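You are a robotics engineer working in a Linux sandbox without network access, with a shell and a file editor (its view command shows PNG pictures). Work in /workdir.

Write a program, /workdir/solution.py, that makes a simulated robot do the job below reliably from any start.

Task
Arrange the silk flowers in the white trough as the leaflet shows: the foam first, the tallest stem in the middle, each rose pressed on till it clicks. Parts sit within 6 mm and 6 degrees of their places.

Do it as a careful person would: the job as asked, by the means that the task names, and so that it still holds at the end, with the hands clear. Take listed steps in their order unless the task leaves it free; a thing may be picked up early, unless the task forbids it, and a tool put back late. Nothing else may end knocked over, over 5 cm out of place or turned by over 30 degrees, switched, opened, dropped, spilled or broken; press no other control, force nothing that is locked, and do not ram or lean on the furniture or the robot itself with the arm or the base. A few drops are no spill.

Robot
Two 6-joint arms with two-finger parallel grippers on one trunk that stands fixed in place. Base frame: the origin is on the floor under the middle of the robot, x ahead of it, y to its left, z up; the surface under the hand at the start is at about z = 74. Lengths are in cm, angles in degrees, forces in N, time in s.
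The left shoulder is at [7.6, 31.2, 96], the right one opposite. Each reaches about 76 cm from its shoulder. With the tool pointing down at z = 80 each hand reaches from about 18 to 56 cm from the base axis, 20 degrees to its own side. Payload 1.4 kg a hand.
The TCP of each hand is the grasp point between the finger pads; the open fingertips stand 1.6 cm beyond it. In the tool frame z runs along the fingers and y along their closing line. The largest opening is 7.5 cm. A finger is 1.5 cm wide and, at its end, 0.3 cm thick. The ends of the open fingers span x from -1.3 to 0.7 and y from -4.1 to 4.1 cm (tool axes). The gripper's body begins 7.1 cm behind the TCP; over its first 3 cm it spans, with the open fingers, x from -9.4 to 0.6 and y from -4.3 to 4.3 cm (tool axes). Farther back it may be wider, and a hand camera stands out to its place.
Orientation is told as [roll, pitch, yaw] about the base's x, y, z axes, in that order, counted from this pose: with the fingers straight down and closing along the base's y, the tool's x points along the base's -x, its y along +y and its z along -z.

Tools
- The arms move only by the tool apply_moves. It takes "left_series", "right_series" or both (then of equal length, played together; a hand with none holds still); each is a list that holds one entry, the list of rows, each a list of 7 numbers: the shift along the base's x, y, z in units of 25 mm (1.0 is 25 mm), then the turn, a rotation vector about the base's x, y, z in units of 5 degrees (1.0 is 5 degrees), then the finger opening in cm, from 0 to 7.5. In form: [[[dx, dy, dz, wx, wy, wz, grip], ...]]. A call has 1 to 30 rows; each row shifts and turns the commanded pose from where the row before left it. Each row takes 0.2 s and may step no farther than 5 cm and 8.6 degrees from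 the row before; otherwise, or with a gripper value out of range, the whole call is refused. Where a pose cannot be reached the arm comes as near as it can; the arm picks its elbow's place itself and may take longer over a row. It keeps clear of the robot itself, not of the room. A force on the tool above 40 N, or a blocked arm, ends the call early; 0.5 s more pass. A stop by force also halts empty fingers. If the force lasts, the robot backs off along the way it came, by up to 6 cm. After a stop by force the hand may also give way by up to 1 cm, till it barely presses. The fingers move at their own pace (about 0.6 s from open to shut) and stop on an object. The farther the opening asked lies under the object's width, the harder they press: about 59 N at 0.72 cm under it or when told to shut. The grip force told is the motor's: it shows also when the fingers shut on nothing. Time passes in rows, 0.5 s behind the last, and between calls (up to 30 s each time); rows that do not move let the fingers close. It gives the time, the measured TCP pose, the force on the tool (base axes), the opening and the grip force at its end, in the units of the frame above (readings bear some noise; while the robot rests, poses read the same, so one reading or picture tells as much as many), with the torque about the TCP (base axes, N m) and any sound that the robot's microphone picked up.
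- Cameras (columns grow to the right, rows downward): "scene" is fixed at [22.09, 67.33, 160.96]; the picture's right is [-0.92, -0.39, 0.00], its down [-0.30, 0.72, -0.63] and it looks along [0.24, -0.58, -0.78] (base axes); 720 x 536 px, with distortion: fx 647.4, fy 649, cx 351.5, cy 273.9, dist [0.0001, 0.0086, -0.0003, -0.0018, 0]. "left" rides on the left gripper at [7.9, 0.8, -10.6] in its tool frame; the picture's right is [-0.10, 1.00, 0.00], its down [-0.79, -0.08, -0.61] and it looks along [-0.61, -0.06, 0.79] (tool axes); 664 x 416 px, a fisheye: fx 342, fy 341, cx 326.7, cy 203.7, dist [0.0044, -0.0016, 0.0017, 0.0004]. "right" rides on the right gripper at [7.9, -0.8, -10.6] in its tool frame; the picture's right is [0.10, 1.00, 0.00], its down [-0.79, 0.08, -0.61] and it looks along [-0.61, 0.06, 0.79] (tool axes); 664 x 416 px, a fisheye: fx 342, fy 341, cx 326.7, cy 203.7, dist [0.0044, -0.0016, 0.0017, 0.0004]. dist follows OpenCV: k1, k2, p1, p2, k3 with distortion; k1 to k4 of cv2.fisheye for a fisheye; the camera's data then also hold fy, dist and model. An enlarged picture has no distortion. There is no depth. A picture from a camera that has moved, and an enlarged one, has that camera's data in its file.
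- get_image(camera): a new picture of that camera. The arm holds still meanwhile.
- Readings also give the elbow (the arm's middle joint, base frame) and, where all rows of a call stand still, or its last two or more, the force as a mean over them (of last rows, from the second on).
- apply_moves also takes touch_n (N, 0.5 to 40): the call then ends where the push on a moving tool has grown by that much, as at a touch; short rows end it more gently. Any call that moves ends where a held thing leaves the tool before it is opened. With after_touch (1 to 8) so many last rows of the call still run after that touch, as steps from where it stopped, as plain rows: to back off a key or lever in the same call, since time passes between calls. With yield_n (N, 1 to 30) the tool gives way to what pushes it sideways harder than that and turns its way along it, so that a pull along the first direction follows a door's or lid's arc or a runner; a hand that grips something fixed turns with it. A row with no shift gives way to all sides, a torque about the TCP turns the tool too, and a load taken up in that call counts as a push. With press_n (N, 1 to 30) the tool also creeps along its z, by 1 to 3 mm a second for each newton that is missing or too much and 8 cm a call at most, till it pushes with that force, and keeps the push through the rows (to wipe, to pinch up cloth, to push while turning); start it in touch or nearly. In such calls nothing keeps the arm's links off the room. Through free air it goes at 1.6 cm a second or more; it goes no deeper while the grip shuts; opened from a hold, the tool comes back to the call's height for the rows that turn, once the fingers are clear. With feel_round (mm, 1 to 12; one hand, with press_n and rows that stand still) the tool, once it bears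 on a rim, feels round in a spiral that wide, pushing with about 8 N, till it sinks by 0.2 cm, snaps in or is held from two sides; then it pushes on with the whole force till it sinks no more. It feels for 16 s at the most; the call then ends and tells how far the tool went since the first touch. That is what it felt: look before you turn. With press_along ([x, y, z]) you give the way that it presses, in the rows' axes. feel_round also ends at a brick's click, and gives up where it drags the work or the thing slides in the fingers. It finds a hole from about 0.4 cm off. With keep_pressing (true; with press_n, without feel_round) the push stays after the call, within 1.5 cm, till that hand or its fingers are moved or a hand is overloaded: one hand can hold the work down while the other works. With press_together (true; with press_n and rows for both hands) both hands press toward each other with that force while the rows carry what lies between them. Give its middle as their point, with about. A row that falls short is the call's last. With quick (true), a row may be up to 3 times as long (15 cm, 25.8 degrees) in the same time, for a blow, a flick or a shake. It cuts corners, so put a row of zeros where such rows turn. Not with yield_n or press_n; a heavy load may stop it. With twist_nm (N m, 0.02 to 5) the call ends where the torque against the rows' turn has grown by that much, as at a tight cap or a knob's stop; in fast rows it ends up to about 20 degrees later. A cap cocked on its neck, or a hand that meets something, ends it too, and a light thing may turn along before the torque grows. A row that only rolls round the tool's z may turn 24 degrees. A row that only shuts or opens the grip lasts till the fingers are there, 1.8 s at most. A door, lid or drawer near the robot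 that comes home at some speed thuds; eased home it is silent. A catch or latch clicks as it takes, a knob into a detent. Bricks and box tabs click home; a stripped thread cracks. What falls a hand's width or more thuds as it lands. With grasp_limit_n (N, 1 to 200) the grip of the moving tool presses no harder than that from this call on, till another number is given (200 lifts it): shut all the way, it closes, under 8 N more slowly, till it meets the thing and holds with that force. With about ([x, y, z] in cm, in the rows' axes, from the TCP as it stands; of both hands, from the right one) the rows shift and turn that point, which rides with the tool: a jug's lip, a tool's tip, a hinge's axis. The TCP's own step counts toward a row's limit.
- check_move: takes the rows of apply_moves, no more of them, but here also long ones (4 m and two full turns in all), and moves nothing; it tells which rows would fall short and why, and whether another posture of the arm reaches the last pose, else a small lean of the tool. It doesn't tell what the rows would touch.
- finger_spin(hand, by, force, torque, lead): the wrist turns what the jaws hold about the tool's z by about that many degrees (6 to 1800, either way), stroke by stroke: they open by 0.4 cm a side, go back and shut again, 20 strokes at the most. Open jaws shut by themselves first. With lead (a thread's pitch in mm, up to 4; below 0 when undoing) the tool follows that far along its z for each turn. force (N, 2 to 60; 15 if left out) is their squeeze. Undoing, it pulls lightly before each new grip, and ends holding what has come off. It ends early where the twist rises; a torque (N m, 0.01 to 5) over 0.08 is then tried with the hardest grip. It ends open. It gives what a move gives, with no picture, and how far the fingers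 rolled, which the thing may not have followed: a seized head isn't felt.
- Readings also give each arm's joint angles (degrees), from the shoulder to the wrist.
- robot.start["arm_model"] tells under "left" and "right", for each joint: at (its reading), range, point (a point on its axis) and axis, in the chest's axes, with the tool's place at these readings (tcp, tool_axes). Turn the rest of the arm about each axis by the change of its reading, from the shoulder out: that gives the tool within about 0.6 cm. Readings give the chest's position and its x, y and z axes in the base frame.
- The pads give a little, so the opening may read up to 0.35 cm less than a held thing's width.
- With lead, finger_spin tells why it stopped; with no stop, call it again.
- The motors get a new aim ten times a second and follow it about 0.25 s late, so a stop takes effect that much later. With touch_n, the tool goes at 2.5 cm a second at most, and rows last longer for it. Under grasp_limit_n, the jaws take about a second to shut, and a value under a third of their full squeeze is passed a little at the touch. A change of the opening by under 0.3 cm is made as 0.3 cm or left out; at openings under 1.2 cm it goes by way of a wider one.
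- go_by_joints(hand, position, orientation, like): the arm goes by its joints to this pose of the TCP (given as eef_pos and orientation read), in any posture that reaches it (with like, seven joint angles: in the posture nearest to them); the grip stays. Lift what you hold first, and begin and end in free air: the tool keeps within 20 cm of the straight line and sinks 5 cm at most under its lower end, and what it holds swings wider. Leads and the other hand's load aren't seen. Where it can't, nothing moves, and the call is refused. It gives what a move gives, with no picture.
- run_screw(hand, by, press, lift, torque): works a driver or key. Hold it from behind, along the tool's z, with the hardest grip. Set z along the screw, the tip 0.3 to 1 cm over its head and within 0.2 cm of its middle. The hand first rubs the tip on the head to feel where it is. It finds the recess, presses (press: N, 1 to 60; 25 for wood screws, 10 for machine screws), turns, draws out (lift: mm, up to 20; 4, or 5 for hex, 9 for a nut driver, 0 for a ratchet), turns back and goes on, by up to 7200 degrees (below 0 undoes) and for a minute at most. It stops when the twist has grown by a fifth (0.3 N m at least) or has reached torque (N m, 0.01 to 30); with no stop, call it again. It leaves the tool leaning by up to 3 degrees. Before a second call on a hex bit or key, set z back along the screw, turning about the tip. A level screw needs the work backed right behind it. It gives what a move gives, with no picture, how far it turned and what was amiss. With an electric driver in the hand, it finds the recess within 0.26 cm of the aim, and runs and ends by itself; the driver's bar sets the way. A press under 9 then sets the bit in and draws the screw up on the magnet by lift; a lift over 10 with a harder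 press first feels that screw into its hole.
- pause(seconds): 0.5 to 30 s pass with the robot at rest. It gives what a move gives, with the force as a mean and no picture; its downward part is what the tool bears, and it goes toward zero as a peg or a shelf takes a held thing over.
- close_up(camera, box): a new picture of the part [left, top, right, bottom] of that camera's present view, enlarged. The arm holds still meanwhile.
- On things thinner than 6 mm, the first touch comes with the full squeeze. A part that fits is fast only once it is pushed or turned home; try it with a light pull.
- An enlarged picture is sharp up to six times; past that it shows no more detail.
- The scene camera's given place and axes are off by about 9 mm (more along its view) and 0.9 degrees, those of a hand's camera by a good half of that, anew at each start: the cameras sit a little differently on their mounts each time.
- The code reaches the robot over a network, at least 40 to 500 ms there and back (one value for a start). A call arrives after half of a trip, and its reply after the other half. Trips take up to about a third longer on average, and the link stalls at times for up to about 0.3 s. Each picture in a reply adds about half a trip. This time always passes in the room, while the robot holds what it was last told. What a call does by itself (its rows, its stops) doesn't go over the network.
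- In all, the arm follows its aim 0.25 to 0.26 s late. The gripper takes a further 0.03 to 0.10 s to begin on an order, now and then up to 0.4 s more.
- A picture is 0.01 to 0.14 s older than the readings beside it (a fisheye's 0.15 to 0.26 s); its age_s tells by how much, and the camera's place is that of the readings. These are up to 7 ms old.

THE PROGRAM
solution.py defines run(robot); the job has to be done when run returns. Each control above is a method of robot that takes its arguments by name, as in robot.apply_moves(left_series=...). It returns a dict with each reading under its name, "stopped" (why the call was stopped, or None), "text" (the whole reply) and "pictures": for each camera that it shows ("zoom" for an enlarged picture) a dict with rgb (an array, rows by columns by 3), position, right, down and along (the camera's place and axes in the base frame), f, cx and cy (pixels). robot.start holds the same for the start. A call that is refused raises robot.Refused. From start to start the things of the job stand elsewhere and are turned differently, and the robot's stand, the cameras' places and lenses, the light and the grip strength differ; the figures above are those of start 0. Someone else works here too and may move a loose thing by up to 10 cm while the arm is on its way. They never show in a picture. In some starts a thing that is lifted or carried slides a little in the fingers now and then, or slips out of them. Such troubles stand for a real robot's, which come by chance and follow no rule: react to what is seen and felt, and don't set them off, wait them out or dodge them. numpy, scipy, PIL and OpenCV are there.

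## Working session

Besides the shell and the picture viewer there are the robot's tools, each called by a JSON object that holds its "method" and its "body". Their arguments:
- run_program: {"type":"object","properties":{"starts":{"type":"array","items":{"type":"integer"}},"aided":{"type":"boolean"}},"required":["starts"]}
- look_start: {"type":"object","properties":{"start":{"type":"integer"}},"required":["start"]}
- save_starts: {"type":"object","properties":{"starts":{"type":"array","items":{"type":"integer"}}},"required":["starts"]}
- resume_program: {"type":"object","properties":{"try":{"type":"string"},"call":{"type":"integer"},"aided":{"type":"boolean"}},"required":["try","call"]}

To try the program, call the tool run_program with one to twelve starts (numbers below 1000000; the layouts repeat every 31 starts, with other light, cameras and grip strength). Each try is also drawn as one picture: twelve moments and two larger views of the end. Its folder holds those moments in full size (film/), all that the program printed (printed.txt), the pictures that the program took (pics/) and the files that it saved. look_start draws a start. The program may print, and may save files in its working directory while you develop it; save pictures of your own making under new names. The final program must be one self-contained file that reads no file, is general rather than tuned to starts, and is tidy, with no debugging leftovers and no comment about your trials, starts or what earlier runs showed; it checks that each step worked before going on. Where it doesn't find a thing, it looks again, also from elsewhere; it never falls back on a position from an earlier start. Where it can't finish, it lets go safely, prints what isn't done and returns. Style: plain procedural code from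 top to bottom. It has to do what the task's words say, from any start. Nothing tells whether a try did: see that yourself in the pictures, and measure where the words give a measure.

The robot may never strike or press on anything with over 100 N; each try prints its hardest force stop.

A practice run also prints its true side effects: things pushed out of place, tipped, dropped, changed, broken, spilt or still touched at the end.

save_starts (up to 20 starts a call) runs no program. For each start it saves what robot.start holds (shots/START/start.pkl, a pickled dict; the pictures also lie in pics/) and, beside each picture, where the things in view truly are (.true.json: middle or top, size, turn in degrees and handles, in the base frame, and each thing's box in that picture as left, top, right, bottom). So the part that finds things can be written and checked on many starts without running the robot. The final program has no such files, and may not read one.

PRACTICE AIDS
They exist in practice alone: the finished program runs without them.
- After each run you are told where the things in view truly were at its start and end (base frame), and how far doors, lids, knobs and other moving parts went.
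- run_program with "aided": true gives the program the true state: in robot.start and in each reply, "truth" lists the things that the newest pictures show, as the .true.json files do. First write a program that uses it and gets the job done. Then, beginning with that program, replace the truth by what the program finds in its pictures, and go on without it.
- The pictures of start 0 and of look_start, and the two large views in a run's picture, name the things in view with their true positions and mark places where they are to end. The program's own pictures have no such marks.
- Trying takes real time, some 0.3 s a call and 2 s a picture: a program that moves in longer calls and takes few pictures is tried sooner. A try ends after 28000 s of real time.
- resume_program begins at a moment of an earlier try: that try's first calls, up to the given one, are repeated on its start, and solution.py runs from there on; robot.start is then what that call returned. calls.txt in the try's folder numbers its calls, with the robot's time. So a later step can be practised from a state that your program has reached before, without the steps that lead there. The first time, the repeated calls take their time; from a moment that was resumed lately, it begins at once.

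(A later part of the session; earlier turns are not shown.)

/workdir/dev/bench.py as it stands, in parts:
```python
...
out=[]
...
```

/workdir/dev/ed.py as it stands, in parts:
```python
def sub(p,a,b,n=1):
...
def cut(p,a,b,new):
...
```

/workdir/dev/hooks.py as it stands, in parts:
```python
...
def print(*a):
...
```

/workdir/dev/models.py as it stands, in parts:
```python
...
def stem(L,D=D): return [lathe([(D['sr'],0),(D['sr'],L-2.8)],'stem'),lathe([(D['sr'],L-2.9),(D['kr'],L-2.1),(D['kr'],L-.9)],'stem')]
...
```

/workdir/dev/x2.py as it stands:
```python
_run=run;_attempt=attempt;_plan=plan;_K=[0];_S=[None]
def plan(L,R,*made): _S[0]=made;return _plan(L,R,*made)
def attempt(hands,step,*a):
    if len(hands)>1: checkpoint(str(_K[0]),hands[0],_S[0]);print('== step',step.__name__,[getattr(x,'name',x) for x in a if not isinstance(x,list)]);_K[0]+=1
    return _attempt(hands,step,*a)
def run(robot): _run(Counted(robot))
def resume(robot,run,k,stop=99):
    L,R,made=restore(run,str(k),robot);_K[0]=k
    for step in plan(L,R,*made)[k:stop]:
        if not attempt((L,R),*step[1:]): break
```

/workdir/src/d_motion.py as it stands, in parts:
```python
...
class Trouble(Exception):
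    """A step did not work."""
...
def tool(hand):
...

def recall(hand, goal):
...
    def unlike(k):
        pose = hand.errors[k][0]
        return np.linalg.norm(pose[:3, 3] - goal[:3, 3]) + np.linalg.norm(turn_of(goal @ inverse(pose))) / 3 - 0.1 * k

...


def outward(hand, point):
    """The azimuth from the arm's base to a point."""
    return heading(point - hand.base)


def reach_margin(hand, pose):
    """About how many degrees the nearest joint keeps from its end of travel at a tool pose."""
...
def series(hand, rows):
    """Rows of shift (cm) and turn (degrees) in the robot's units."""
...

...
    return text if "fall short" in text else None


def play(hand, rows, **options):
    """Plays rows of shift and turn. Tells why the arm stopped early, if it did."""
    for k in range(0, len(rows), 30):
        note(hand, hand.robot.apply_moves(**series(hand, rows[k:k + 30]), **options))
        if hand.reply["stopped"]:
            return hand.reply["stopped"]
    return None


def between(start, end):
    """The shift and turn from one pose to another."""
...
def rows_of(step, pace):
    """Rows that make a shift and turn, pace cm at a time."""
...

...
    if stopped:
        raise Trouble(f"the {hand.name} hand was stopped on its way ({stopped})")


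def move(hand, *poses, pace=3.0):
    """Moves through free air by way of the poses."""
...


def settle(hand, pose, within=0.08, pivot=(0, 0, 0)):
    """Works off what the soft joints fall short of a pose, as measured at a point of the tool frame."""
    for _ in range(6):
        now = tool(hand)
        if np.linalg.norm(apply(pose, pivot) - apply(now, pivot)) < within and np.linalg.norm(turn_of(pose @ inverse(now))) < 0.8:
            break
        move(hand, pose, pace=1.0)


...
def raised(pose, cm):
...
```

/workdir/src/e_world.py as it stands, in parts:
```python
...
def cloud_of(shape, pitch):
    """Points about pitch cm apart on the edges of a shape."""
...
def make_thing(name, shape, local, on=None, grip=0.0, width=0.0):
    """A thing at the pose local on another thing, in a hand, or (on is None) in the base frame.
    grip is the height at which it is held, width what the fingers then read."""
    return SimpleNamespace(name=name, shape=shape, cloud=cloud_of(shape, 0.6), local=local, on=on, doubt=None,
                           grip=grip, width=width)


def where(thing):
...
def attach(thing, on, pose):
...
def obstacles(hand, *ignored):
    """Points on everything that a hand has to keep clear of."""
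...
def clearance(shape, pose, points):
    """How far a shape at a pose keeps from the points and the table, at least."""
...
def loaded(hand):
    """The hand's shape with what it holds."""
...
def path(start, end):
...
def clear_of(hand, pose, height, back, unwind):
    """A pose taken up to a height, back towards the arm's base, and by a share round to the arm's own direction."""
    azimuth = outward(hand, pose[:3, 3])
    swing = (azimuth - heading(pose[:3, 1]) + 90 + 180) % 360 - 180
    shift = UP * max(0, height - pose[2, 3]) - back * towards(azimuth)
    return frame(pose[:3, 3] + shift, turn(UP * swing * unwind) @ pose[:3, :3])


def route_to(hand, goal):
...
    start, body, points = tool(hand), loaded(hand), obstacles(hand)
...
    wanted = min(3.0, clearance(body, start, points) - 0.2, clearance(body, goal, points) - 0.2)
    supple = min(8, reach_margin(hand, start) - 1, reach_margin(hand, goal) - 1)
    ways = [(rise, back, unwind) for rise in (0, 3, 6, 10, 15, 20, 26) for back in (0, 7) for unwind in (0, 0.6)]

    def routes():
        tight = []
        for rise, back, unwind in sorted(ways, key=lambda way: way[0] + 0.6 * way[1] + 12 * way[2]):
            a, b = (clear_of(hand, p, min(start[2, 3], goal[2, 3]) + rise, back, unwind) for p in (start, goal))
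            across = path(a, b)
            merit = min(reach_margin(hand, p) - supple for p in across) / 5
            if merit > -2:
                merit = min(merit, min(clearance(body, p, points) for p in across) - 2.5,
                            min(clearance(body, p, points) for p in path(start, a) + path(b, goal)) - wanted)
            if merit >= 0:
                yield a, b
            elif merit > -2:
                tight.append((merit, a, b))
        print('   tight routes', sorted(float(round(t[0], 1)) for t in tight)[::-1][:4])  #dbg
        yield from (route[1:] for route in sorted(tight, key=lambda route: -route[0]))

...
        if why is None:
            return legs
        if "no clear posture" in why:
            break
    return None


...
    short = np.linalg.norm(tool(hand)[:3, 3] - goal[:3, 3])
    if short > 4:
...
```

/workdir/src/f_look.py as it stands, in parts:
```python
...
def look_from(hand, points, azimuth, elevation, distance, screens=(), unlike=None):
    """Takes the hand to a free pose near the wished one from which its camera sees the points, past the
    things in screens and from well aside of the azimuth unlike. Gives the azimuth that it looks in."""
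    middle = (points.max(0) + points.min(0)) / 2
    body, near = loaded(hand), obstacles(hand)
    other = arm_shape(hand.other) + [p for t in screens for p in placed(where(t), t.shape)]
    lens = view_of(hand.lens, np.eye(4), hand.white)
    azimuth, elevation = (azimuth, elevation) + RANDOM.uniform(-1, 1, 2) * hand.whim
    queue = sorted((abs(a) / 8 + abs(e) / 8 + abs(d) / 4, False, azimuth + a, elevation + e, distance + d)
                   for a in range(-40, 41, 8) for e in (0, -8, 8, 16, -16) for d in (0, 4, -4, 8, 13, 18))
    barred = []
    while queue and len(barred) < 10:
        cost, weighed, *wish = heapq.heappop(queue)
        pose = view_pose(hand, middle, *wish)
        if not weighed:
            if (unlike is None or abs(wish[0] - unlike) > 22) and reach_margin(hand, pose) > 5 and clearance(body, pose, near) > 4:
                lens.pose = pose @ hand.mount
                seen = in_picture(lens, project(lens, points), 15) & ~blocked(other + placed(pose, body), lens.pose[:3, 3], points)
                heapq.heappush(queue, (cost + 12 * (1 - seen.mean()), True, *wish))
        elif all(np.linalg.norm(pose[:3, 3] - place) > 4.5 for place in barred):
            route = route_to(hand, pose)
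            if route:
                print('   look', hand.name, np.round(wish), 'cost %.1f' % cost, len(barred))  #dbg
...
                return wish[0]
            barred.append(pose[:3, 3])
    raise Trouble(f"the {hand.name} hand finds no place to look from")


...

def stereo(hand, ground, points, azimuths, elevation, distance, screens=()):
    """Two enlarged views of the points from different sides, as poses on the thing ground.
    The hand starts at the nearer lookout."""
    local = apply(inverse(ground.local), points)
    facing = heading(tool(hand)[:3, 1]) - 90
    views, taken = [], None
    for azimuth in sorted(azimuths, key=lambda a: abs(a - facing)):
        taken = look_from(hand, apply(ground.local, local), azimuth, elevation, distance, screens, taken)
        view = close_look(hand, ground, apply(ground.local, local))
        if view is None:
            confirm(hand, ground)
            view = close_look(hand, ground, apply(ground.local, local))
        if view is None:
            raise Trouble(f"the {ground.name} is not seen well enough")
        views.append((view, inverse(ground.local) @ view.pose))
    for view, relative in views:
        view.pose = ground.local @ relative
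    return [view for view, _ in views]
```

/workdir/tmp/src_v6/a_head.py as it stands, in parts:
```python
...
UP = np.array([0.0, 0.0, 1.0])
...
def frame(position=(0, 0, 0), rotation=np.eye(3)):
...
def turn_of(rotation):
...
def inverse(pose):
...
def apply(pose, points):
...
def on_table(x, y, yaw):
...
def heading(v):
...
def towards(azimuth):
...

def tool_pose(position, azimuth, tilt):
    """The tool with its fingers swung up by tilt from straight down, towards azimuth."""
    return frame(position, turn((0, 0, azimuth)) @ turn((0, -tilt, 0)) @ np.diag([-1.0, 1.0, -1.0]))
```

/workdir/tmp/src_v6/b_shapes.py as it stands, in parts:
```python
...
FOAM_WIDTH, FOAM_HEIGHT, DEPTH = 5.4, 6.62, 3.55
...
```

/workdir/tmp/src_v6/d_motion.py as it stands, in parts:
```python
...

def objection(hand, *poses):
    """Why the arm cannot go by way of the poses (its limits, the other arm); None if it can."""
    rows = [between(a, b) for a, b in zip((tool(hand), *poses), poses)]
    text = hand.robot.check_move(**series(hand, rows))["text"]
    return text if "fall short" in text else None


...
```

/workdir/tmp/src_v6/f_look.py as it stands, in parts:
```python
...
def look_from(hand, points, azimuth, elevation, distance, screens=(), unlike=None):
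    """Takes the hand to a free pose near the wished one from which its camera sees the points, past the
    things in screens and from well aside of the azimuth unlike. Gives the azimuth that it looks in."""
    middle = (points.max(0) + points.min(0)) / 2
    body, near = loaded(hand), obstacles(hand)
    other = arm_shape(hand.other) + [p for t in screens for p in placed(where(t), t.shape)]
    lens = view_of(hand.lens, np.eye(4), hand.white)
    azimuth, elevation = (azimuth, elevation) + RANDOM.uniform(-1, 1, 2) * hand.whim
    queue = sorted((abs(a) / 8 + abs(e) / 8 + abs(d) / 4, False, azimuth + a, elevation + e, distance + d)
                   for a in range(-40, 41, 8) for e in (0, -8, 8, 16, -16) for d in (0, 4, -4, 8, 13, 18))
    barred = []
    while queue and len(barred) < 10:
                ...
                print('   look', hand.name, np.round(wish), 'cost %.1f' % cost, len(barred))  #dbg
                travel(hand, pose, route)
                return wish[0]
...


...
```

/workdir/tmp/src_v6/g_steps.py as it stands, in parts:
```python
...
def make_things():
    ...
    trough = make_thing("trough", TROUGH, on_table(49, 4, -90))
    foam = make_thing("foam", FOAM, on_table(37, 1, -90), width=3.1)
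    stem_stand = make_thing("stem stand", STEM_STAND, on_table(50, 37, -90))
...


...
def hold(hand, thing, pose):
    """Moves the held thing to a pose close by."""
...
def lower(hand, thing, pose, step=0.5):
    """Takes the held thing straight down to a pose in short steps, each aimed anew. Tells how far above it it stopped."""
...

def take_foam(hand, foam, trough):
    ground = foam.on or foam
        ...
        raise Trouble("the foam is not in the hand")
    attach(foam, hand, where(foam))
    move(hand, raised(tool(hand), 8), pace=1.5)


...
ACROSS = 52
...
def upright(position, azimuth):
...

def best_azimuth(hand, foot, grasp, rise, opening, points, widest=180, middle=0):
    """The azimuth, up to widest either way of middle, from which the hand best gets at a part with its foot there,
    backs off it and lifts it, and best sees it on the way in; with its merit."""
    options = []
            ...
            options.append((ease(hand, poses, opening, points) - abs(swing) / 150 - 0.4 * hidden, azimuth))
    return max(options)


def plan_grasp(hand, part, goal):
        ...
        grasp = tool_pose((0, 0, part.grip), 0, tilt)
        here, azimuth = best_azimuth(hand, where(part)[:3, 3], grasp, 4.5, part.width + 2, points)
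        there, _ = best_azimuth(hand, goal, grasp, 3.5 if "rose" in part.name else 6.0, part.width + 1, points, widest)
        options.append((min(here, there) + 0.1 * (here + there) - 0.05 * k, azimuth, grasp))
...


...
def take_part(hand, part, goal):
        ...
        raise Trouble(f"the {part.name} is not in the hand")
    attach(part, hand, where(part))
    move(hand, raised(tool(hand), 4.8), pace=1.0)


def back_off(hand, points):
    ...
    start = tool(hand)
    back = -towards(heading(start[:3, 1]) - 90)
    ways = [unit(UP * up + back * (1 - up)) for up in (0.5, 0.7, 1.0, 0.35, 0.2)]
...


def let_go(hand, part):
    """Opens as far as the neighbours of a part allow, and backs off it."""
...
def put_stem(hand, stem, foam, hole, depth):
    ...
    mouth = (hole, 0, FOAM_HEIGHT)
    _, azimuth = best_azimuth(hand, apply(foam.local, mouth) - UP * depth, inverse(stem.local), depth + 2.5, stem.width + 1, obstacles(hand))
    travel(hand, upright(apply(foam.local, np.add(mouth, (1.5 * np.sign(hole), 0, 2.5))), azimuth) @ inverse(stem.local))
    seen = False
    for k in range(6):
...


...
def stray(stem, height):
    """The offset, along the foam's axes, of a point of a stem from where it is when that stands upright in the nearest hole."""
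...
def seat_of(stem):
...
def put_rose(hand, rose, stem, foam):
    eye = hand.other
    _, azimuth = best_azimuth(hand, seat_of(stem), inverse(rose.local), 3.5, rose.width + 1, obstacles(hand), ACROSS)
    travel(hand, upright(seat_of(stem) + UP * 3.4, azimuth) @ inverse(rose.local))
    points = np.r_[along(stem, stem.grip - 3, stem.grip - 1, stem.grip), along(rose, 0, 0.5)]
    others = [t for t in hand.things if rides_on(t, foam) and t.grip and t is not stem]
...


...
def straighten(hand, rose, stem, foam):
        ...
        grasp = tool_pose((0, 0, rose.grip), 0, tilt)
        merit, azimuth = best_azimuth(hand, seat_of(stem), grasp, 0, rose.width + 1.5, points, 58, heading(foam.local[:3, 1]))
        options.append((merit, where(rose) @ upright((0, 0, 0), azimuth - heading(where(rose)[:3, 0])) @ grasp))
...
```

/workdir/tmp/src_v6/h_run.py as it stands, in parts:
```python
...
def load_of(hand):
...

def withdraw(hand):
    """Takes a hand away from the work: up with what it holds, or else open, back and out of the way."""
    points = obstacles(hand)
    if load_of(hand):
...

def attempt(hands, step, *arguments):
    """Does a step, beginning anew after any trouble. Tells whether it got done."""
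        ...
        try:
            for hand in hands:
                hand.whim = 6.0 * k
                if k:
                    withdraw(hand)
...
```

```bash
cd /workdir; cp -r src tmp/src_v6; cat > tmp/e1.py <<'E'
exec(open('/workdir/dev/ed.py').read())
cut('src/d_motion.py','def recall(hand, goal):','def outward(','''def recall(hand, goal):
    """The errors (offset, askew) that the arm last showed in the posture nearest to a pose."""
    def unlike(k):
        pose = hand.errors[k][0]
        return np.linalg.norm(pose[:3, 3] - goal[:3, 3]) + np.linalg.norm(turn_of(goal @ inverse(pose))) / 3 - 0.1 * k

    return hand.errors[min(range(len(hand.errors)), key=unlike)][1:] if hand.errors else (hand.offset, hand.askew)


''')
cut('src/d_motion.py','def objection(hand, *poses):','def play(','''def objection(hand, legs):
    """Why the arm cannot make the shifts and turns (its limits, the robot itself); None if it can."""
    text = hand.robot.check_move(**series(hand, legs))["text"]
    return text if "fall short" in text else None


''')
cut('src/d_motion.py','def move(hand, *poses, pace=3.0):','def settle(','''def drive(hand, legs, pace=3.0):
    """Makes shifts and turns in free air, one after the other."""
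    stopped = play(hand, [row for leg in legs for row in rows_of(leg, pace)] + [np.zeros(6)])
    if stopped:
        raise Trouble(f"the {hand.name} hand was stopped on its way ({stopped})")


def move(hand, *poses, pace=3.0):
    """Moves through free air by way of the poses."""
    drive(hand, [between(a, b) for a, b in zip((tool(hand), *poses), poses)], pace)


''')
cut('src/e_world.py','def route_to(hand, goal):',None,'''def route_to(hand, goal):
    """Three shifts and turns that take the hand to a goal, over or round whatever stands in between; or None.
    The second allows for the errors that the arm shows at the goal."""
    start, body, points = tool(hand), loaded(hand), obstacles(hand)
    offset, askew = recall(hand, goal)
    wanted = min(3.0, clearance(body, start, points) - 0.2, clearance(body, goal, points) - 0.2)
    supple = min(8, reach_margin(hand, start) - 1, reach_margin(hand, goal) - 1)
    ways = [(rise, back, unwind) for rise in (0, 3, 6, 10, 15, 20, 26) for back in (0, 7) for unwind in (0, 0.6)]

    def routes():
        tight = []
        for rise, back, unwind in sorted(ways, key=lambda way: way[0] + 0.6 * way[1] + 12 * way[2]):
            a, b = (clear_of(hand, p, min(start[2, 3], goal[2, 3]) + rise, back, unwind) for p in (start, goal))
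            across = path(a, b)
            merit = min(reach_margin(hand, p) - supple for p in across) / 5
            if merit > -2:
                merit = min(merit, min(clearance(body, p, points) for p in across) - 2.5,
                            min(clearance(body, p, points) for p in path(start, a) + path(b, goal)) - wanted)
            if merit >= 0:
                yield a, b
            elif merit > -2:
                tight.append((merit, a, b))
        print('   tight routes', sorted(float(round(t[0], 1)) for t in tight)[::-1][:4])  #dbg
        yield from (route[1:] for route in sorted(tight, key=lambda route: -route[0]))

    for a, b in routes():
        anew = frame(a[:3, 3] - hand.offset + offset, a[:3, :3] @ hand.askew.T @ askew)
        legs = [between(start, a), between(anew, b), between(b, goal)]
        why = objection(hand, legs)
        if why is None:
            return legs
        if "no clear posture" in why:
            break
    return None


def follow(hand, route, goal):
    hand.offset, hand.askew = recall(hand, goal)
    drive(hand, route)
    short = np.linalg.norm(tool(hand)[:3, 3] - goal[:3, 3])
    if short > 4:
        raise Trouble(f"the {hand.name} hand does not get to where it should")
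    if short > 1.2:
        move(hand, goal)


def travel(hand, *goals):
    """Moves through free air to the first of the poses to which there is a way."""
    for goal in goals:
        route = route_to(hand, goal)
        if route:
            return follow(hand, route, goal)
    raise Trouble(f"the {hand.name} hand finds no free way")


''')
sub('src/f_look.py','travel(hand, pose, route)','follow(hand, route, pose)')
E
python3 tmp/e1.py; grep -n "! short" runs/04[5-8]*/log.txt | grep -v check_move | cut -c1-250 | head; grep -c "" runs/048_start38/log.txt; grep -n -B6 "does not get to" runs/048_start38/log.txt runs/040_start18/log.txt | cut -c1-260
```

```text
runs/045_start2/log.txt:442:   ! short 623 apply_moves ["right hand out of reach, approached as far as the arm can: row 1 (row 1: the arm can't take that pose from this posture; short by "]
runs/048_start38/log.txt:258:   ! short 364 apply_moves ["right hand out of reach, approached as far as the arm can: row 17 (row 17: 's body; short by 1.9 cm and 1.0 degrees)"]
runs/048_start38/log.txt:905:   ! short 1280 apply_moves ['left hand out of reach, approached as far as the arm can: row 4 (row 4: joint 4 at its end (1 is at the shoulder); short by 0.5 cm']
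934
runs/048_start38/log.txt-253-   ! short 360 check_move ["right hand : row 3 (row 3: 's body; short by 7.4 cm and 2.0 degrees; another posture of the arm)"]
runs/048_start38/log.txt-254-   tight routes [-0.1, -0.2, -0.7, -1.1]
runs/048_start38/log.txt-255-   ! short 361 check_move ["right hand : row 2, 3 (row 2: 's body; short by 6.4 cm and 7.0 degrees; another posture of the arm)"]
runs/048_start38/log.txt-256-   ! short 362 check_move ["right hand : row 2, 3 (row 2: 's body; short by 5.9 cm and 16.0 degrees; another posture of the arm)"]
runs/048_start38/log.txt-257-   look right [25. 12. 42.] cost 6.0 0
runs/048_start38/log.txt-258-   ! short 364 apply_moves ["right hand out of reach, approached as far as the arm can: row 17 (row 17: 's body; short by 1.9 cm and 1.0 degrees)"]
runs/048_start38/log.txt:259:Trouble: the right hand does not get to where it should.
--
runs/040_start18/log.txt-183-   fit [46] 22 foam q 0.99 [49.9   4.08 74.28] moved [ 0.14 -0.26 -0.39] [-0.5 -0.5  0.3] 0.1s
runs/040_start18/log.txt-184-   anchor right foam [ 0.01 -0.07  0.63] 0.2
runs/040_start18/log.txt-185-   ! short 275 check_move ["right hand : row 2, 3 (row 2: 's body; short by 4.1 cm and 12.0 degrees; another posture of the arm)"]
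runs/040_start18/log.txt-186-   ! short 276 check_move ["right hand : row 2, 3 (row 2: 's body; short by 3.0 cm and 10.0 degrees; another posture of the arm)"]
runs/040_start18/log.txt-187-   look right [25. 12. 38.] cost 6.4 0
runs/040_start18/log.txt-188-   ! short 278 apply_moves ["right hand out of reach, approached as far as the arm can: row 10 (row 10: 's body; short by 1.5 cm and 0.0 degrees)"]
runs/040_start18/log.txt:189:Trouble: the right hand does not get to where it should.
```

```bash
cd /workdir; cat > tmp/e2.py <<'E'
exec(open('/workdir/dev/ed.py').read())
sub('src/e_world.py','''    grip is the height at which it is held, width what the fingers then read."""
    return SimpleNamespace(name=name, shape=shape, cloud=cloud_of(shape, 0.6), local=local, on=on, doubt=None,
                           grip=grip, width=width)''','''    grip is the height at which it is held, width how wide it is there; origin tells where it was taken from."""
    return SimpleNamespace(name=name, shape=shape, cloud=cloud_of(shape, 0.6), local=local, on=on, doubt=None,
                           grip=grip, width=width, origin=None)''')
sub('src/g_steps.py','on_table(37, 1, -90), width=3.1)','on_table(37, 1, -90), width=FOAM_WIDTH)')
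sub('src/g_steps.py','''def take_foam(hand, foam, trough):''','''def lift(hand, thing, rise):
    """Lifts a gripped thing off its place."""
    thing.origin = thing.on, thing.local, rise
    attach(thing, hand, where(thing))
    move(hand, raised(tool(hand), rise), pace=1.0)


def take_foam(hand, foam, trough):''')
sub('src/g_steps.py','''    attach(foam, hand, where(foam))
    move(hand, raised(tool(hand), 8), pace=1.5)
''','''    lift(hand, foam, 8)
''')
sub('src/g_steps.py','''    attach(part, hand, where(part))
    move(hand, raised(tool(hand), 4.8), pace=1.0)
''','''    lift(hand, part, 4.8)


def carry(hand, part, goal, hover, rise, widest=180):
    """Takes a held part to the point hover, upright and turned so that it can be set down with its foot at the goal."""
    options = azimuths(hand, goal, inverse(part.local), rise, part.width + 1, obstacles(hand), widest)
    travel(hand, *(upright(hover, azimuth) @ inverse(part.local) for merit, azimuth in options if merit > options[0][0] - 0.7))
''')
sub('src/g_steps.py','''def best_azimuth(hand, foot, grasp, rise, opening, points, widest=180, middle=0):
    """The azimuth, up to widest either way of middle, from which the hand best gets at a part with its foot there,
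    backs off it and lifts it, and best sees it on the way in; with its merit."""''','''def azimuths(hand, foot, grasp, rise, opening, points, widest=180, middle=0):
    """Pairs of merit and azimuth (up to widest either way of middle), the best first: how well the hand gets
    from there at a part with its foot at that point, backs off it, lifts it and sees it on the way in."""''')
sub('src/g_steps.py','''    return max(options)

''','''    return sorted(options, reverse=True)

''')
sub('src/g_steps.py','best_azimuth(hand, where(part)[:3, 3], grasp, 4.5, part.width + 2, points)','azimuths(hand, where(part)[:3, 3], grasp, 4.5, part.width + 2, points)[0]')
sub('src/g_steps.py','best_azimuth(hand, goal, grasp, 3.5 if "rose" in part.name else 6.0, part.width + 1, points, widest)','azimuths(hand, goal, grasp, 3.5 if "rose" in part.name else 6.0, part.width + 1, points, widest)[0]')
sub('src/g_steps.py','''    _, azimuth = best_azimuth(hand, apply(foam.local, mouth) - UP * depth, inverse(stem.local), depth + 2.5, stem.width + 1, obstacles(hand))
    travel(hand, upright(apply(foam.local, np.add(mouth, (1.5 * np.sign(hole), 0, 2.5))), azimuth) @ inverse(stem.local))
''','''    hover = apply(foam.local, np.add(mouth, (1.5 * np.sign(hole), 0, 2.5)))
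    carry(hand, stem, apply(foam.local, mouth) - UP * depth, hover, depth + 2.5)
''')
sub('src/g_steps.py','''    _, azimuth = best_azimuth(hand, seat_of(stem), inverse(rose.local), 3.5, rose.width + 1, obstacles(hand), ACROSS)
    travel(hand, upright(seat_of(stem) + UP * 3.4, azimuth) @ inverse(rose.local))
''','''    carry(hand, rose, seat_of(stem), seat_of(stem) + UP * 3.4, 3.5, ACROSS)
    azimuth = facing(tool(hand))
''')
sub('src/g_steps.py','best_azimuth(hand, seat_of(stem), grasp, 0, rose.width + 1.5, points, 58, heading(foam.local[:3, 1]))','azimuths(hand, seat_of(stem), grasp, 0, rose.width + 1.5, points, 58, heading(foam.local[:3, 1]))[0]')
sub('src/a_head.py','''def tool_pose(''','''def facing(pose):
    """The azimuth towards which the tool is turned."""
    return heading(np.cross(pose[:3, 1], UP))


def tool_pose(''')
sub('src/g_steps.py','back = -towards(heading(start[:3, 1]) - 90)','back = -towards(facing(start))')
sub('src/f_look.py','''    facing = heading(tool(hand)[:3, 1]) - 90
''','')
sub('src/f_look.py','abs(a - facing)','abs(a - facing(tool(hand)))')
sub('src/f_look.py','def stereo(hand, ground, points, azimuths,','def stereo(hand, ground, points, sides,')
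sub('src/f_look.py','sorted(azimuths, key','sorted(sides, key')
sub('src/f_look.py','Two enlarged views of the points from different sides, as poses on the thing ground.','Enlarged views of the points from two sides (azimuths), placed by the thing ground.')
sub('src/e_world.py','swing = (azimuth - heading(pose[:3, 1]) + 90 + 180) % 360 - 180','swing = (azimuth - facing(pose) + 180) % 360 - 180')
sub('src/h_run.py','''def withdraw(hand):
    """Takes a hand away from the work: up with what it holds, or else open, back and out of the way."""
''','''def note_loss(hand):
    """If the fingers have shut on nothing, their load has slipped out. It is to be looked for
    in the hole under it, if there is one, or else where it was taken from."""
    load = load_of(hand)
    if load is None or hand.width > 0.3:
        return
    print(f"The {load.name} has slipped out of the hand.")
    foam = next(t for t in hand.things if t.name == "foam")
    attach(load, foam, where(load)) if load is not foam else None
    if "rose" not in load.name and load is not foam and np.linalg.norm(stray(load, 0)[:2]) < 0.5:
        load.local = frame(load.local[:3, 3] - stray(load, 0))
    else:
        load.on, load.local, _ = load.origin


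def put_back(hand):
    """Returns what a hand holds to the place that it was taken from, and lets go of it there."""
    load = load_of(hand)
    on, local, rise = load.origin
    place = where(on) @ local
    travel(hand, raised(place, rise) @ inverse(load.local))
    hold(hand, load, raised(place, rise - 1.5))
    lower(hand, load, place)
    load.on, load.local = on, local
    let_go(hand, load)


def withdraw(hand):
    """Takes a hand away from the work: up with what it holds, or else open, back and out of the way."""
    note_loss(hand)
''')
E
python3 tmp/e2.py; grep -n "best_azimuth" src/*.py dev/x2.py dev/bench.py; grep -h "^shut" runs/04[5-8]*/log.txt | awk '{for(i=1;i<=NF;i++) if($i=="w") print $(i+1)}' | sort -n | awk '{a[NR]=$1} END{for(i=1;i<=NR;i+=6) printf "%s ",a[i]; print a[NR]}'
```

```text
1.22 1.22 1.23 1.23 1.23 1.23 1.24 1.24 1.24 1.25 1.25 1.25 1.25 1.25 1.26 1.74 1.79 1.81 1.84 1.86 1.88 3.6 3.6 3.61 3.63 3.65 3.66 3.67 3.69 3.69 3.7 3.7 3.71 3.72 3.77 3.82
```

```bash
cd /workdir; cat > tmp/e3.py <<'E'
exec(open('/workdir/dev/ed.py').read())
cut('src/h_run.py','def note_loss(hand):','def put_back(','''def note_loss(hand):
    """If the fingers have shut on nothing, their load has slipped out. It is to be looked for where it was taken from."""
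    load = load_of(hand)
    if load and hand.width < 0.3:
        print(f"The {load.name} has slipped out of the hand.")
        load.on, load.local, _ = load.origin


''')
sub('src/h_run.py','''    load = load_of(hand)
    on, local, rise = load.origin
''','''    load = load_of(hand)
    if load is None:
        return
    on, local, rise = load.origin
''')
sub('src/h_run.py','''    for hand in hands:
        attempt([hand], withdraw, hand)
''','''    for hand in sorted(hands, key=lambda hand: load_of(hand) is not None):
        for step in (withdraw, put_back, withdraw):
            attempt([hand], step, hand)
''')
E
python3 tmp/e3.py; python3 dev/build.py dev/x2.py
```

```text
(no output)
```

{"method": "run_program", "body": {"starts": [43,45,46,47,48,49,50,51]}}

```text
start 43: the program ran to its end; ended at 1659 s after 1192 calls; force stops 0; side effects: none; picture: runs/049_start43/film.png
truly, at the start (base frame, cm): white trough middle [49.7, 4.1, 76.9], turned -90.0 degrees; foam block middle [36.7, 5.4, 77.3], turned -86.0 degrees; short stem middle [51.7, 44.1, 80.7], turned -122.0 degrees; medium stem middle [57.7, 44.7, 82.5], turned -122.0 degrees; tall stem middle [50.0, 31.7, 84.3], turned -122.0 degrees; medium stem middle [54.0, 38.1, 82.5], turned -122.0 degrees; short stem middle [47.6, 37.7, 80.7], turned -122.0 degrees; leaf sprig middle [49.6, 49.9, 81.8], turned -122.0 degrees; leaf sprig middle [41.6, 37.3, 81.8], turned -122.0 degrees; blue silk rose middle [50.5, -34.0, 77.4], turned -98.0 degrees; white silk rose middle [57.5, -38.5, 77.4], turned -98.0 degrees; pink silk rose middle [51.4, -27.1, 77.4], turned -98.0 degrees; white silk rose middle [59.3, -24.6, 77.4], turned -98.0 degrees; blue silk rose middle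 [58.4, -31.5, 77.4], turned -98.0 degrees; stem stand middle [50.1, 40.6, 76.1], turned -122.0 degrees; flower head stand middle [54.4, -31.0, 75.1], turned -98.0 degrees
truly, at the end (base frame, cm): white trough middle [49.7, 4.1, 76.9], turned -90.0 degrees; foam block middle [49.7, 4.0, 78.0], turned -90.0 degrees; short stem middle [49.8, 13.2, 83.1], turned 161.0 degrees; medium stem middle [49.6, 8.7, 84.9], turned -153.0 degrees; tall stem middle [49.9, 4.0, 86.7], turned -154.0 degrees; medium stem middle [49.8, -0.5, 84.9], turned -136.0 degrees; short stem middle [49.7, -5.2, 83.1], turned 170.0 degrees; leaf sprig middle [49.8, 17.4, 84.2], turned -94.0 degrees; leaf sprig middle [49.7, -9.2, 84.1], turned 169.0 degrees; blue silk rose middle [49.7, -5.2, 89.6], turned -42.0 degrees; white silk rose middle [49.6, 8.7, 93.2], turned -32.0 degrees; pink silk rose middle [50.2, 4.0, 96.8], turned -52.0 degrees; white silk rose middle [50.1, -0.5, 93.2], turned -49.0 degrees; blue silk rose middle [50.0, 13.3, 89.6], turned -45.0 degrees; stem stand middle [50.0, 40.6, 76.1], turned -123.0 degrees; flower head stand middle [54.1, -31.0, 75.1], turned -97.0 degrees
Trouble: the foam is not where it was. [call 556 view 91]
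Trouble: the foam is not where it was. [call 676 view 112]
Trouble: the white rose is not seen over its stem. [call 691 view 116]
The flowers are arranged. [call 1192 view 201]

start 45: the program ran to its end; ended at 1521 s after 1113 calls; force stops 0; side effects: none; picture: runs/049_start45/film.png
truly, at the start (base frame, cm): white trough middle [49.7, 4.1, 76.9], turned -90.0 degrees; foam block middle [38.3, -1.9, 77.3], turned -86.0 degrees; short stem middle [55.2, 38.6, 80.7], turned -106.0 degrees; medium stem middle [60.9, 40.9, 82.5], turned -106.0 degrees; tall stem middle [57.3, 26.2, 84.3], turned -106.0 degrees; medium stem middle [59.3, 33.5, 82.5], turned -106.0 degrees; short stem middle [53.2, 31.3, 80.7], turned -106.0 degrees; leaf sprig middle [51.6, 43.6, 81.8], turned -106.0 degrees; leaf sprig middle [47.6, 29.2, 81.8], turned -106.0 degrees; blue silk rose middle [49.2, -34.2, 77.4], turned -84.0 degrees; white silk rose middle [57.0, -36.9, 77.4], turned -84.0 degrees; pink silk rose middle [48.5, -27.3, 77.4], turned -84.0 degrees; white silk rose middle [55.6, -23.0, 77.4], turned -84.0 degrees; blue silk rose middle [56.3, -30.0, 77.4], turned -84.0 degrees; flower head stand middle [52.3, -30.4, 75.1], turned -84.0 degrees; stem stand middle [54.7, 34.8, 76.1], turned -106.0 degrees
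truly, at the end (base frame, cm): white trough middle [49.7, 4.1, 76.9], turned -90.0 degrees; foam block middle [49.8, 4.1, 78.0], turned -90.0 degrees; short stem middle [49.7, 13.3, 83.1], turned 160.0 degrees; medium stem middle [49.8, 8.7, 84.9], turned 176.0 degrees; tall stem middle [49.8, 4.1, 86.7], turned -134.0 degrees; medium stem middle [49.9, -0.5, 84.9], turned -98.0 degrees; short stem middle [49.9, -4.9, 83.1], turned -45.0 degrees; leaf sprig middle [49.6, 17.4, 84.2], turned -65.0 degrees; leaf sprig middle [50.0, -9.0, 84.2], turned -161.0 degrees; blue silk rose middle [49.7, 13.3, 89.6], turned -90.0 degrees; white silk rose middle [49.8, 8.7, 93.2], turned -82.0 degrees; pink silk rose middle [49.8, 4.1, 96.8], turned -35.0 degrees; white silk rose middle [49.9, -0.5, 93.2], turned -33.0 degrees; blue silk rose middle [50.1, -4.7, 89.6], turned -44.0 degrees; flower head stand middle [52.0, -30.5, 75.1], turned -84.0 degrees; stem stand middle [54.7, 34.8, 76.1], turned -106.0 degrees
The flowers are arranged. [call 1113 view 183]

start 46: the program ran to its end; ended at 1426 s after 1105 calls; force stops 0; side effects: none; picture: runs/049_start46/film.png
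truly, at the start (base frame, cm): white trough middle [49.7, 4.1, 76.9], turned -90.0 degrees; foam block middle [36.6, 6.0, 77.3], turned -89.0 degrees; short stem middle [53.4, 41.7, 80.7], turned -103.0 degrees; medium stem middle [58.9, 44.3, 82.5], turned -103.0 degrees; tall stem middle [56.1, 29.5, 84.3], turned -103.0 degrees; medium stem middle [57.7, 36.9, 82.5], turned -103.0 degrees; short stem middle [51.8, 34.4, 80.7], turned -103.0 degrees; leaf sprig middle [49.5, 46.5, 81.8], turned -103.0 degrees; leaf sprig middle [46.3, 31.9, 81.8], turned -103.0 degrees; blue silk rose middle [44.9, -33.1, 77.4], turned -118.0 degrees; white silk rose middle [49.9, -39.7, 77.4], turned -118.0 degrees; pink silk rose middle [48.2, -26.9, 77.4], turned -118.0 degrees; white silk rose middle [56.5, -27.3, 77.4], turned -118.0 degrees; blue silk rose middle [53.2, -33.5, 77.4], turned -118.0 degrees; flower head stand middle [49.7, -31.6, 75.1], turned -118.0 degrees; stem stand middle [53.1, 37.9, 76.1], turned -103.0 degrees
truly, at the end (base frame, cm): white trough middle [49.7, 4.1, 76.9], turned -90.0 degrees; foam block middle [49.8, 4.0, 78.0], turned -90.0 degrees; short stem middle [49.9, 13.3, 83.1], turned 159.0 degrees; medium stem middle [49.8, 8.6, 84.9], turned -143.0 degrees; tall stem middle [49.9, 4.0, 86.7], turned -133.0 degrees; medium stem middle [49.9, -0.5, 84.9], turned -89.0 degrees; short stem middle [49.8, -5.2, 83.1], turned -33.0 degrees; leaf sprig middle [49.8, 17.3, 84.1], turned -63.0 degrees; leaf sprig middle [49.9, -9.3, 84.2], turned -160.0 degrees; blue silk rose middle [49.8, -5.2, 89.6], turned -59.0 degrees; white silk rose middle [49.8, 8.6, 93.2], turned -105.0 degrees; pink silk rose middle [49.9, 4.0, 96.8], turned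 -77.0 degrees; white silk rose middle [49.9, -0.5, 93.2], turned -64.0 degrees; blue silk rose middle [49.9, 13.3, 89.6], turned -88.0 degrees; flower head stand middle [49.5, -31.6, 75.1], turned -118.0 degrees; stem stand middle [53.1, 37.9, 76.1], turned -103.0 degrees
The flowers are arranged. [call 1105 view 180]

start 47: the program ran to its end; ended at 1307 s after 1077 calls; force stops 0; side effects: none; picture: runs/049_start47/film.png
truly, at the start (base frame, cm): white trough middle [49.7, 4.1, 76.9], turned -90.0 degrees; foam block middle [36.3, 2.2, 77.3], turned -88.0 degrees; short stem middle [51.9, 43.3, 80.7], turned -91.0 degrees; medium stem middle [56.7, 47.0, 82.5], turned -91.0 degrees; tall stem middle [56.9, 31.9, 84.3], turned -91.0 degrees; medium stem middle [57.0, 39.5, 82.5], turned -91.0 degrees; short stem middle [51.7, 35.8, 80.7], turned -91.0 degrees; leaf sprig middle [47.1, 47.3, 81.8], turned -91.0 degrees; leaf sprig middle [46.8, 32.3, 81.8], turned -91.0 degrees; blue silk rose middle [40.8, -31.9, 77.4], turned -120.0 degrees; white silk rose middle [45.5, -38.7, 77.4], turned -120.0 degrees; pink silk rose middle [44.3, -25.9, 77.4], turned -120.0 degrees; white silk rose middle [52.5, -26.6, 77.4], turned -120.0 degrees; blue silk rose middle [49.0, -32.6, 77.4], turned -120.0 degrees; flower head stand middle [45.5, -30.7, 75.1], turned -120.0 degrees; stem stand middle [52.3, 39.6, 76.1], turned -91.0 degrees
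truly, at the end (base frame, cm): white trough middle [49.7, 4.1, 76.9], turned -90.0 degrees; foam block middle [49.7, 4.0, 78.0], turned -90.0 degrees; short stem middle [49.7, 13.2, 83.1], turned -152.0 degrees; medium stem middle [49.7, 8.6, 84.9], turned -136.0 degrees; tall stem middle [49.7, 4.0, 86.7], turned -117.0 degrees; medium stem middle [49.7, -0.5, 84.9], turned -85.0 degrees; short stem middle [49.7, -5.2, 83.1], turned -30.0 degrees; leaf sprig middle [49.8, 17.4, 84.2], turned -55.0 degrees; leaf sprig middle [49.6, -9.3, 84.2], turned -153.0 degrees; blue silk rose middle [49.7, 13.2, 89.6], turned -64.0 degrees; white silk rose middle [49.7, 8.6, 93.2], turned -104.0 degrees; pink silk rose middle [49.7, 4.0, 96.8], turned -76.0 degrees; white silk rose middle [49.7, -0.5, 93.2], turned -69.0 degrees; blue silk rose middle [49.7, -5.2, 89.6], turned -36.0 degrees; flower head stand middle [45.4, -30.6, 75.1], turned -120.0 degrees; stem stand middle [52.2, 39.6, 76.1], turned -91.0 degrees
The flowers are arranged. [call 1077 view 183]

start 48: the program ran to its end; ended at 1343 s after 1127 calls; force stops 0; side effects: none; picture: runs/049_start48/film.png
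truly, at the start (base frame, cm): white trough middle [49.7, 4.1, 76.9], turned -90.0 degrees; foam block middle [36.9, 7.4, 77.3], turned -87.0 degrees; short stem middle [49.7, 41.6, 80.7], turned -104.0 degrees; medium stem middle [55.2, 44.1, 82.5], turned -104.0 degrees; tall stem middle [52.2, 29.4, 84.3], turned -104.0 degrees; medium stem middle [53.9, 36.7, 82.5], turned -104.0 degrees; short stem middle [47.9, 34.3, 80.7], turned -104.0 degrees; leaf sprig middle [45.9, 46.5, 81.8], turned -104.0 degrees; leaf sprig middle [42.3, 32.0, 81.8], turned -104.0 degrees; blue silk rose middle [51.3, -31.0, 77.4], turned -111.0 degrees; white silk rose middle [57.1, -36.9, 77.4], turned -111.0 degrees; pink silk rose middle [53.8, -24.4, 77.4], turned -111.0 degrees; white silk rose middle [62.0, -23.8, 77.4], turned -111.0 degrees; blue silk rose middle [59.6, -30.3, 77.4], turned -111.0 degrees; stem stand middle [49.3, 37.8, 76.1], turned -104.0 degrees; flower head stand middle [55.8, -28.9, 75.1], turned -111.0 degrees
truly, at the end (base frame, cm): white trough middle [49.7, 4.1, 76.9], turned -90.0 degrees; foam block middle [49.8, 4.0, 78.0], turned -90.0 degrees; short stem middle [49.7, 13.3, 83.1], turned -145.0 degrees; medium stem middle [49.7, 8.6, 84.9], turned -134.0 degrees; tall stem middle [49.7, 4.1, 86.7], turned -135.0 degrees; medium stem middle [49.8, -0.6, 84.9], turned -64.0 degrees; short stem middle [49.8, -5.1, 83.1], turned -33.0 degrees; leaf sprig middle [49.8, 17.4, 84.2], turned -73.0 degrees; leaf sprig middle [49.8, -9.0, 84.2], turned -162.0 degrees; blue silk rose middle [49.8, -5.1, 89.6], turned -53.0 degrees; white silk rose middle [49.7, 8.6, 93.2], turned -59.0 degrees; pink silk rose middle [49.7, 4.1, 96.8], turned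 -80.0 degrees; white silk rose middle [49.8, -0.6, 93.2], turned -105.0 degrees; blue silk rose middle [49.7, 13.3, 89.6], turned -38.0 degrees; stem stand middle [49.2, 37.8, 76.1], turned -104.0 degrees; flower head stand middle [55.5, -28.9, 75.1], turned -111.0 degrees
The flowers are arranged. [call 1127 view 194]

start 49: the program ran to its end; ended at 1443 s after 1008 calls; force stops 0; side effects: none; picture: runs/049_start49/film.png
truly, at the start (base frame, cm): white trough middle [49.7, 4.1, 76.9], turned -90.0 degrees; foam block middle [36.7, 4.1, 77.3], turned -90.0 degrees; short stem middle [53.8, 41.1, 80.7], turned -102.0 degrees; medium stem middle [59.3, 43.8, 82.5], turned -102.0 degrees; tall stem middle [56.7, 29.0, 84.3], turned -102.0 degrees; medium stem middle [58.2, 36.4, 82.5], turned -102.0 degrees; short stem middle [52.3, 33.8, 80.7], turned -102.0 degrees; leaf sprig middle [49.9, 45.9, 81.8], turned -102.0 degrees; leaf sprig middle [46.8, 31.2, 81.8], turned -102.0 degrees; blue silk rose middle [45.3, -32.6, 77.4], turned -92.0 degrees; white silk rose middle [52.7, -36.3, 77.4], turned -92.0 degrees; pink silk rose middle [45.5, -25.6, 77.4], turned -92.0 degrees; white silk rose middle [53.1, -22.3, 77.4], turned -92.0 degrees; blue silk rose middle [52.9, -29.3, 77.4], turned -92.0 degrees; flower head stand middle [48.9, -29.2, 75.1], turned -92.0 degrees; stem stand middle [53.6, 37.3, 76.1], turned -102.0 degrees
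truly, at the end (base frame, cm): white trough middle [49.7, 4.1, 76.9], turned -90.0 degrees; foam block middle [49.7, 4.2, 78.0], turned -90.0 degrees; short stem middle [49.8, 13.3, 83.1], turned 148.0 degrees; medium stem middle [49.8, 8.8, 84.9], turned -140.0 degrees; tall stem middle [49.7, 4.2, 86.7], turned -134.0 degrees; medium stem middle [49.8, -0.4, 84.9], turned -89.0 degrees; short stem middle [49.7, -5.0, 83.1], turned -42.0 degrees; leaf sprig middle [49.8, 17.2, 84.2], turned -67.0 degrees; leaf sprig middle [49.8, -9.1, 84.2], turned -160.0 degrees; blue silk rose middle [49.8, 13.2, 89.6], turned -42.0 degrees; white silk rose middle [50.0, 8.8, 93.2], turned -91.0 degrees; pink silk rose middle [49.7, 4.2, 96.8], turned -62.0 degrees; white silk rose middle [50.0, -0.4, 93.2], turned -59.0 degrees; blue silk rose middle [49.7, -5.0, 89.6], turned -44.0 degrees; flower head stand middle [48.7, -29.2, 75.1], turned -92.0 degrees; stem stand middle [53.5, 37.3, 76.1], turned -102.0 degrees
The flowers are arranged. [call 1008 view 161]

start 50: the program ran to its end; ended at 1560 s after 1011 calls; force stops 0; side effects: none; picture: runs/049_start50/film.png
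truly, at the start (base frame, cm): white trough middle [49.7, 4.1, 76.9], turned -90.0 degrees; foam block middle [37.5, -2.8, 77.3], turned -91.0 degrees; short stem middle [46.1, 43.9, 80.7], turned -84.0 degrees; medium stem middle [50.5, 48.2, 82.5], turned -84.0 degrees; tall stem middle [52.6, 33.2, 84.3], turned -84.0 degrees; medium stem middle [51.7, 40.7, 82.5], turned -84.0 degrees; short stem middle [47.0, 36.4, 80.7], turned -84.0 degrees; leaf sprig middle [40.9, 47.2, 81.8], turned -84.0 degrees; leaf sprig middle [42.5, 32.3, 81.8], turned -84.0 degrees; blue silk rose middle [51.6, -34.0, 77.4], turned -85.0 degrees; white silk rose middle [59.3, -36.8, 77.4], turned -85.0 degrees; pink silk rose middle [51.0, -27.0, 77.4], turned -85.0 degrees; white silk rose middle [58.1, -22.9, 77.4], turned -85.0 degrees; blue silk rose middle [58.7, -29.9, 77.4], turned -85.0 degrees; stem stand middle [47.0, 40.2, 76.1], turned -84.0 degrees; flower head stand middle [54.8, -30.2, 75.1], turned -85.0 degrees
truly, at the end (base frame, cm): white trough middle [49.7, 4.1, 76.9], turned -90.0 degrees; foam block middle [49.7, 4.1, 78.0], turned -90.0 degrees; short stem middle [49.7, 13.3, 83.1], turned 142.0 degrees; medium stem middle [49.7, 8.7, 84.9], turned -135.0 degrees; tall stem middle [49.8, 4.0, 86.7], turned -116.0 degrees; medium stem middle [49.7, -0.5, 84.9], turned -84.0 degrees; short stem middle [49.7, -5.1, 83.1], turned -44.0 degrees; leaf sprig middle [49.6, 17.2, 84.2], turned -56.0 degrees; leaf sprig middle [49.6, -9.2, 84.2], turned -142.0 degrees; blue silk rose middle [49.7, -5.1, 89.6], turned -44.0 degrees; white silk rose middle [49.7, 8.7, 93.2], turned -77.0 degrees; pink silk rose middle [49.8, 4.0, 96.8], turned -36.0 degrees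; white silk rose middle [49.7, -0.5, 93.2], turned -44.0 degrees; blue silk rose middle [49.7, 13.3, 89.6], turned -41.0 degrees; stem stand middle [47.0, 40.2, 76.1], turned -84.0 degrees; flower head stand middle [54.5, -30.2, 75.1], turned -85.0 degrees
The flowers are arranged. [call 1011 view 169]

start 51: the program ran to its end; ended at 1177 s after 980 calls; force stops 0; side effects: none; picture: runs/049_start51/film.png
truly, at the start (base frame, cm): white trough middle [47.5, 3.2, 76.9], turned -102.0 degrees; foam block middle [36.7, 4.1, 77.3], turned -90.0 degrees; short stem middle [52.4, 44.1, 80.7], turned -108.0 degrees; medium stem middle [58.1, 46.2, 82.5], turned -108.0 degrees; tall stem middle [53.8, 31.7, 84.3], turned -108.0 degrees; medium stem middle [56.2, 38.9, 82.5], turned -108.0 degrees; short stem middle [50.0, 37.0, 80.7], turned -108.0 degrees; leaf sprig middle [49.0, 49.3, 81.8], turned -108.0 degrees; leaf sprig middle [44.3, 35.1, 81.8], turned -108.0 degrees; blue silk rose middle [43.1, -33.8, 77.4], turned -96.0 degrees; white silk rose middle [50.2, -38.2, 77.4], turned -96.0 degrees; pink silk rose middle [43.9, -26.9, 77.4], turned -96.0 degrees; white silk rose middle [51.7, -24.2, 77.4], turned -96.0 degrees; blue silk rose middle [51.0, -31.2, 77.4], turned -96.0 degrees; flower head stand middle [47.0, -30.8, 75.1], turned -96.0 degrees; stem stand middle [51.7, 40.4, 76.1], turned -108.0 degrees
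truly, at the end (base frame, cm): white trough middle [47.5, 3.2, 76.9], turned -102.0 degrees; foam block middle [47.5, 3.3, 78.0], turned -102.0 degrees; short stem middle [49.4, 12.3, 83.1], turned -163.0 degrees; medium stem middle [48.5, 7.8, 84.9], turned -153.0 degrees; tall stem middle [47.5, 3.2, 86.7], turned -147.0 degrees; medium stem middle [46.6, -1.2, 84.9], turned -111.0 degrees; short stem middle [45.6, -5.7, 83.1], turned -57.0 degrees; leaf sprig middle [50.2, 16.2, 84.1], turned -79.0 degrees; leaf sprig middle [44.6, -9.8, 84.2], turned 174.0 degrees; blue silk rose middle [49.4, 12.3, 89.6], turned -39.0 degrees; white silk rose middle [48.5, 7.8, 93.2], turned -44.0 degrees; pink silk rose middle [47.5, 3.2, 96.8], turned -57.0 degrees; white silk rose middle [46.6, -1.2, 93.2], turned -61.0 degrees; blue silk rose middle [45.6, -5.7, 89.6], turned -42.0 degrees; flower head stand middle [46.7, -30.7, 75.1], turned -96.0 degrees; stem stand middle [51.6, 40.4, 76.1], turned -108.0 degrees
Trouble: the short stem does not go into its hole. [call 337 view 58]
The flowers are arranged. [call 980 view 171]
```

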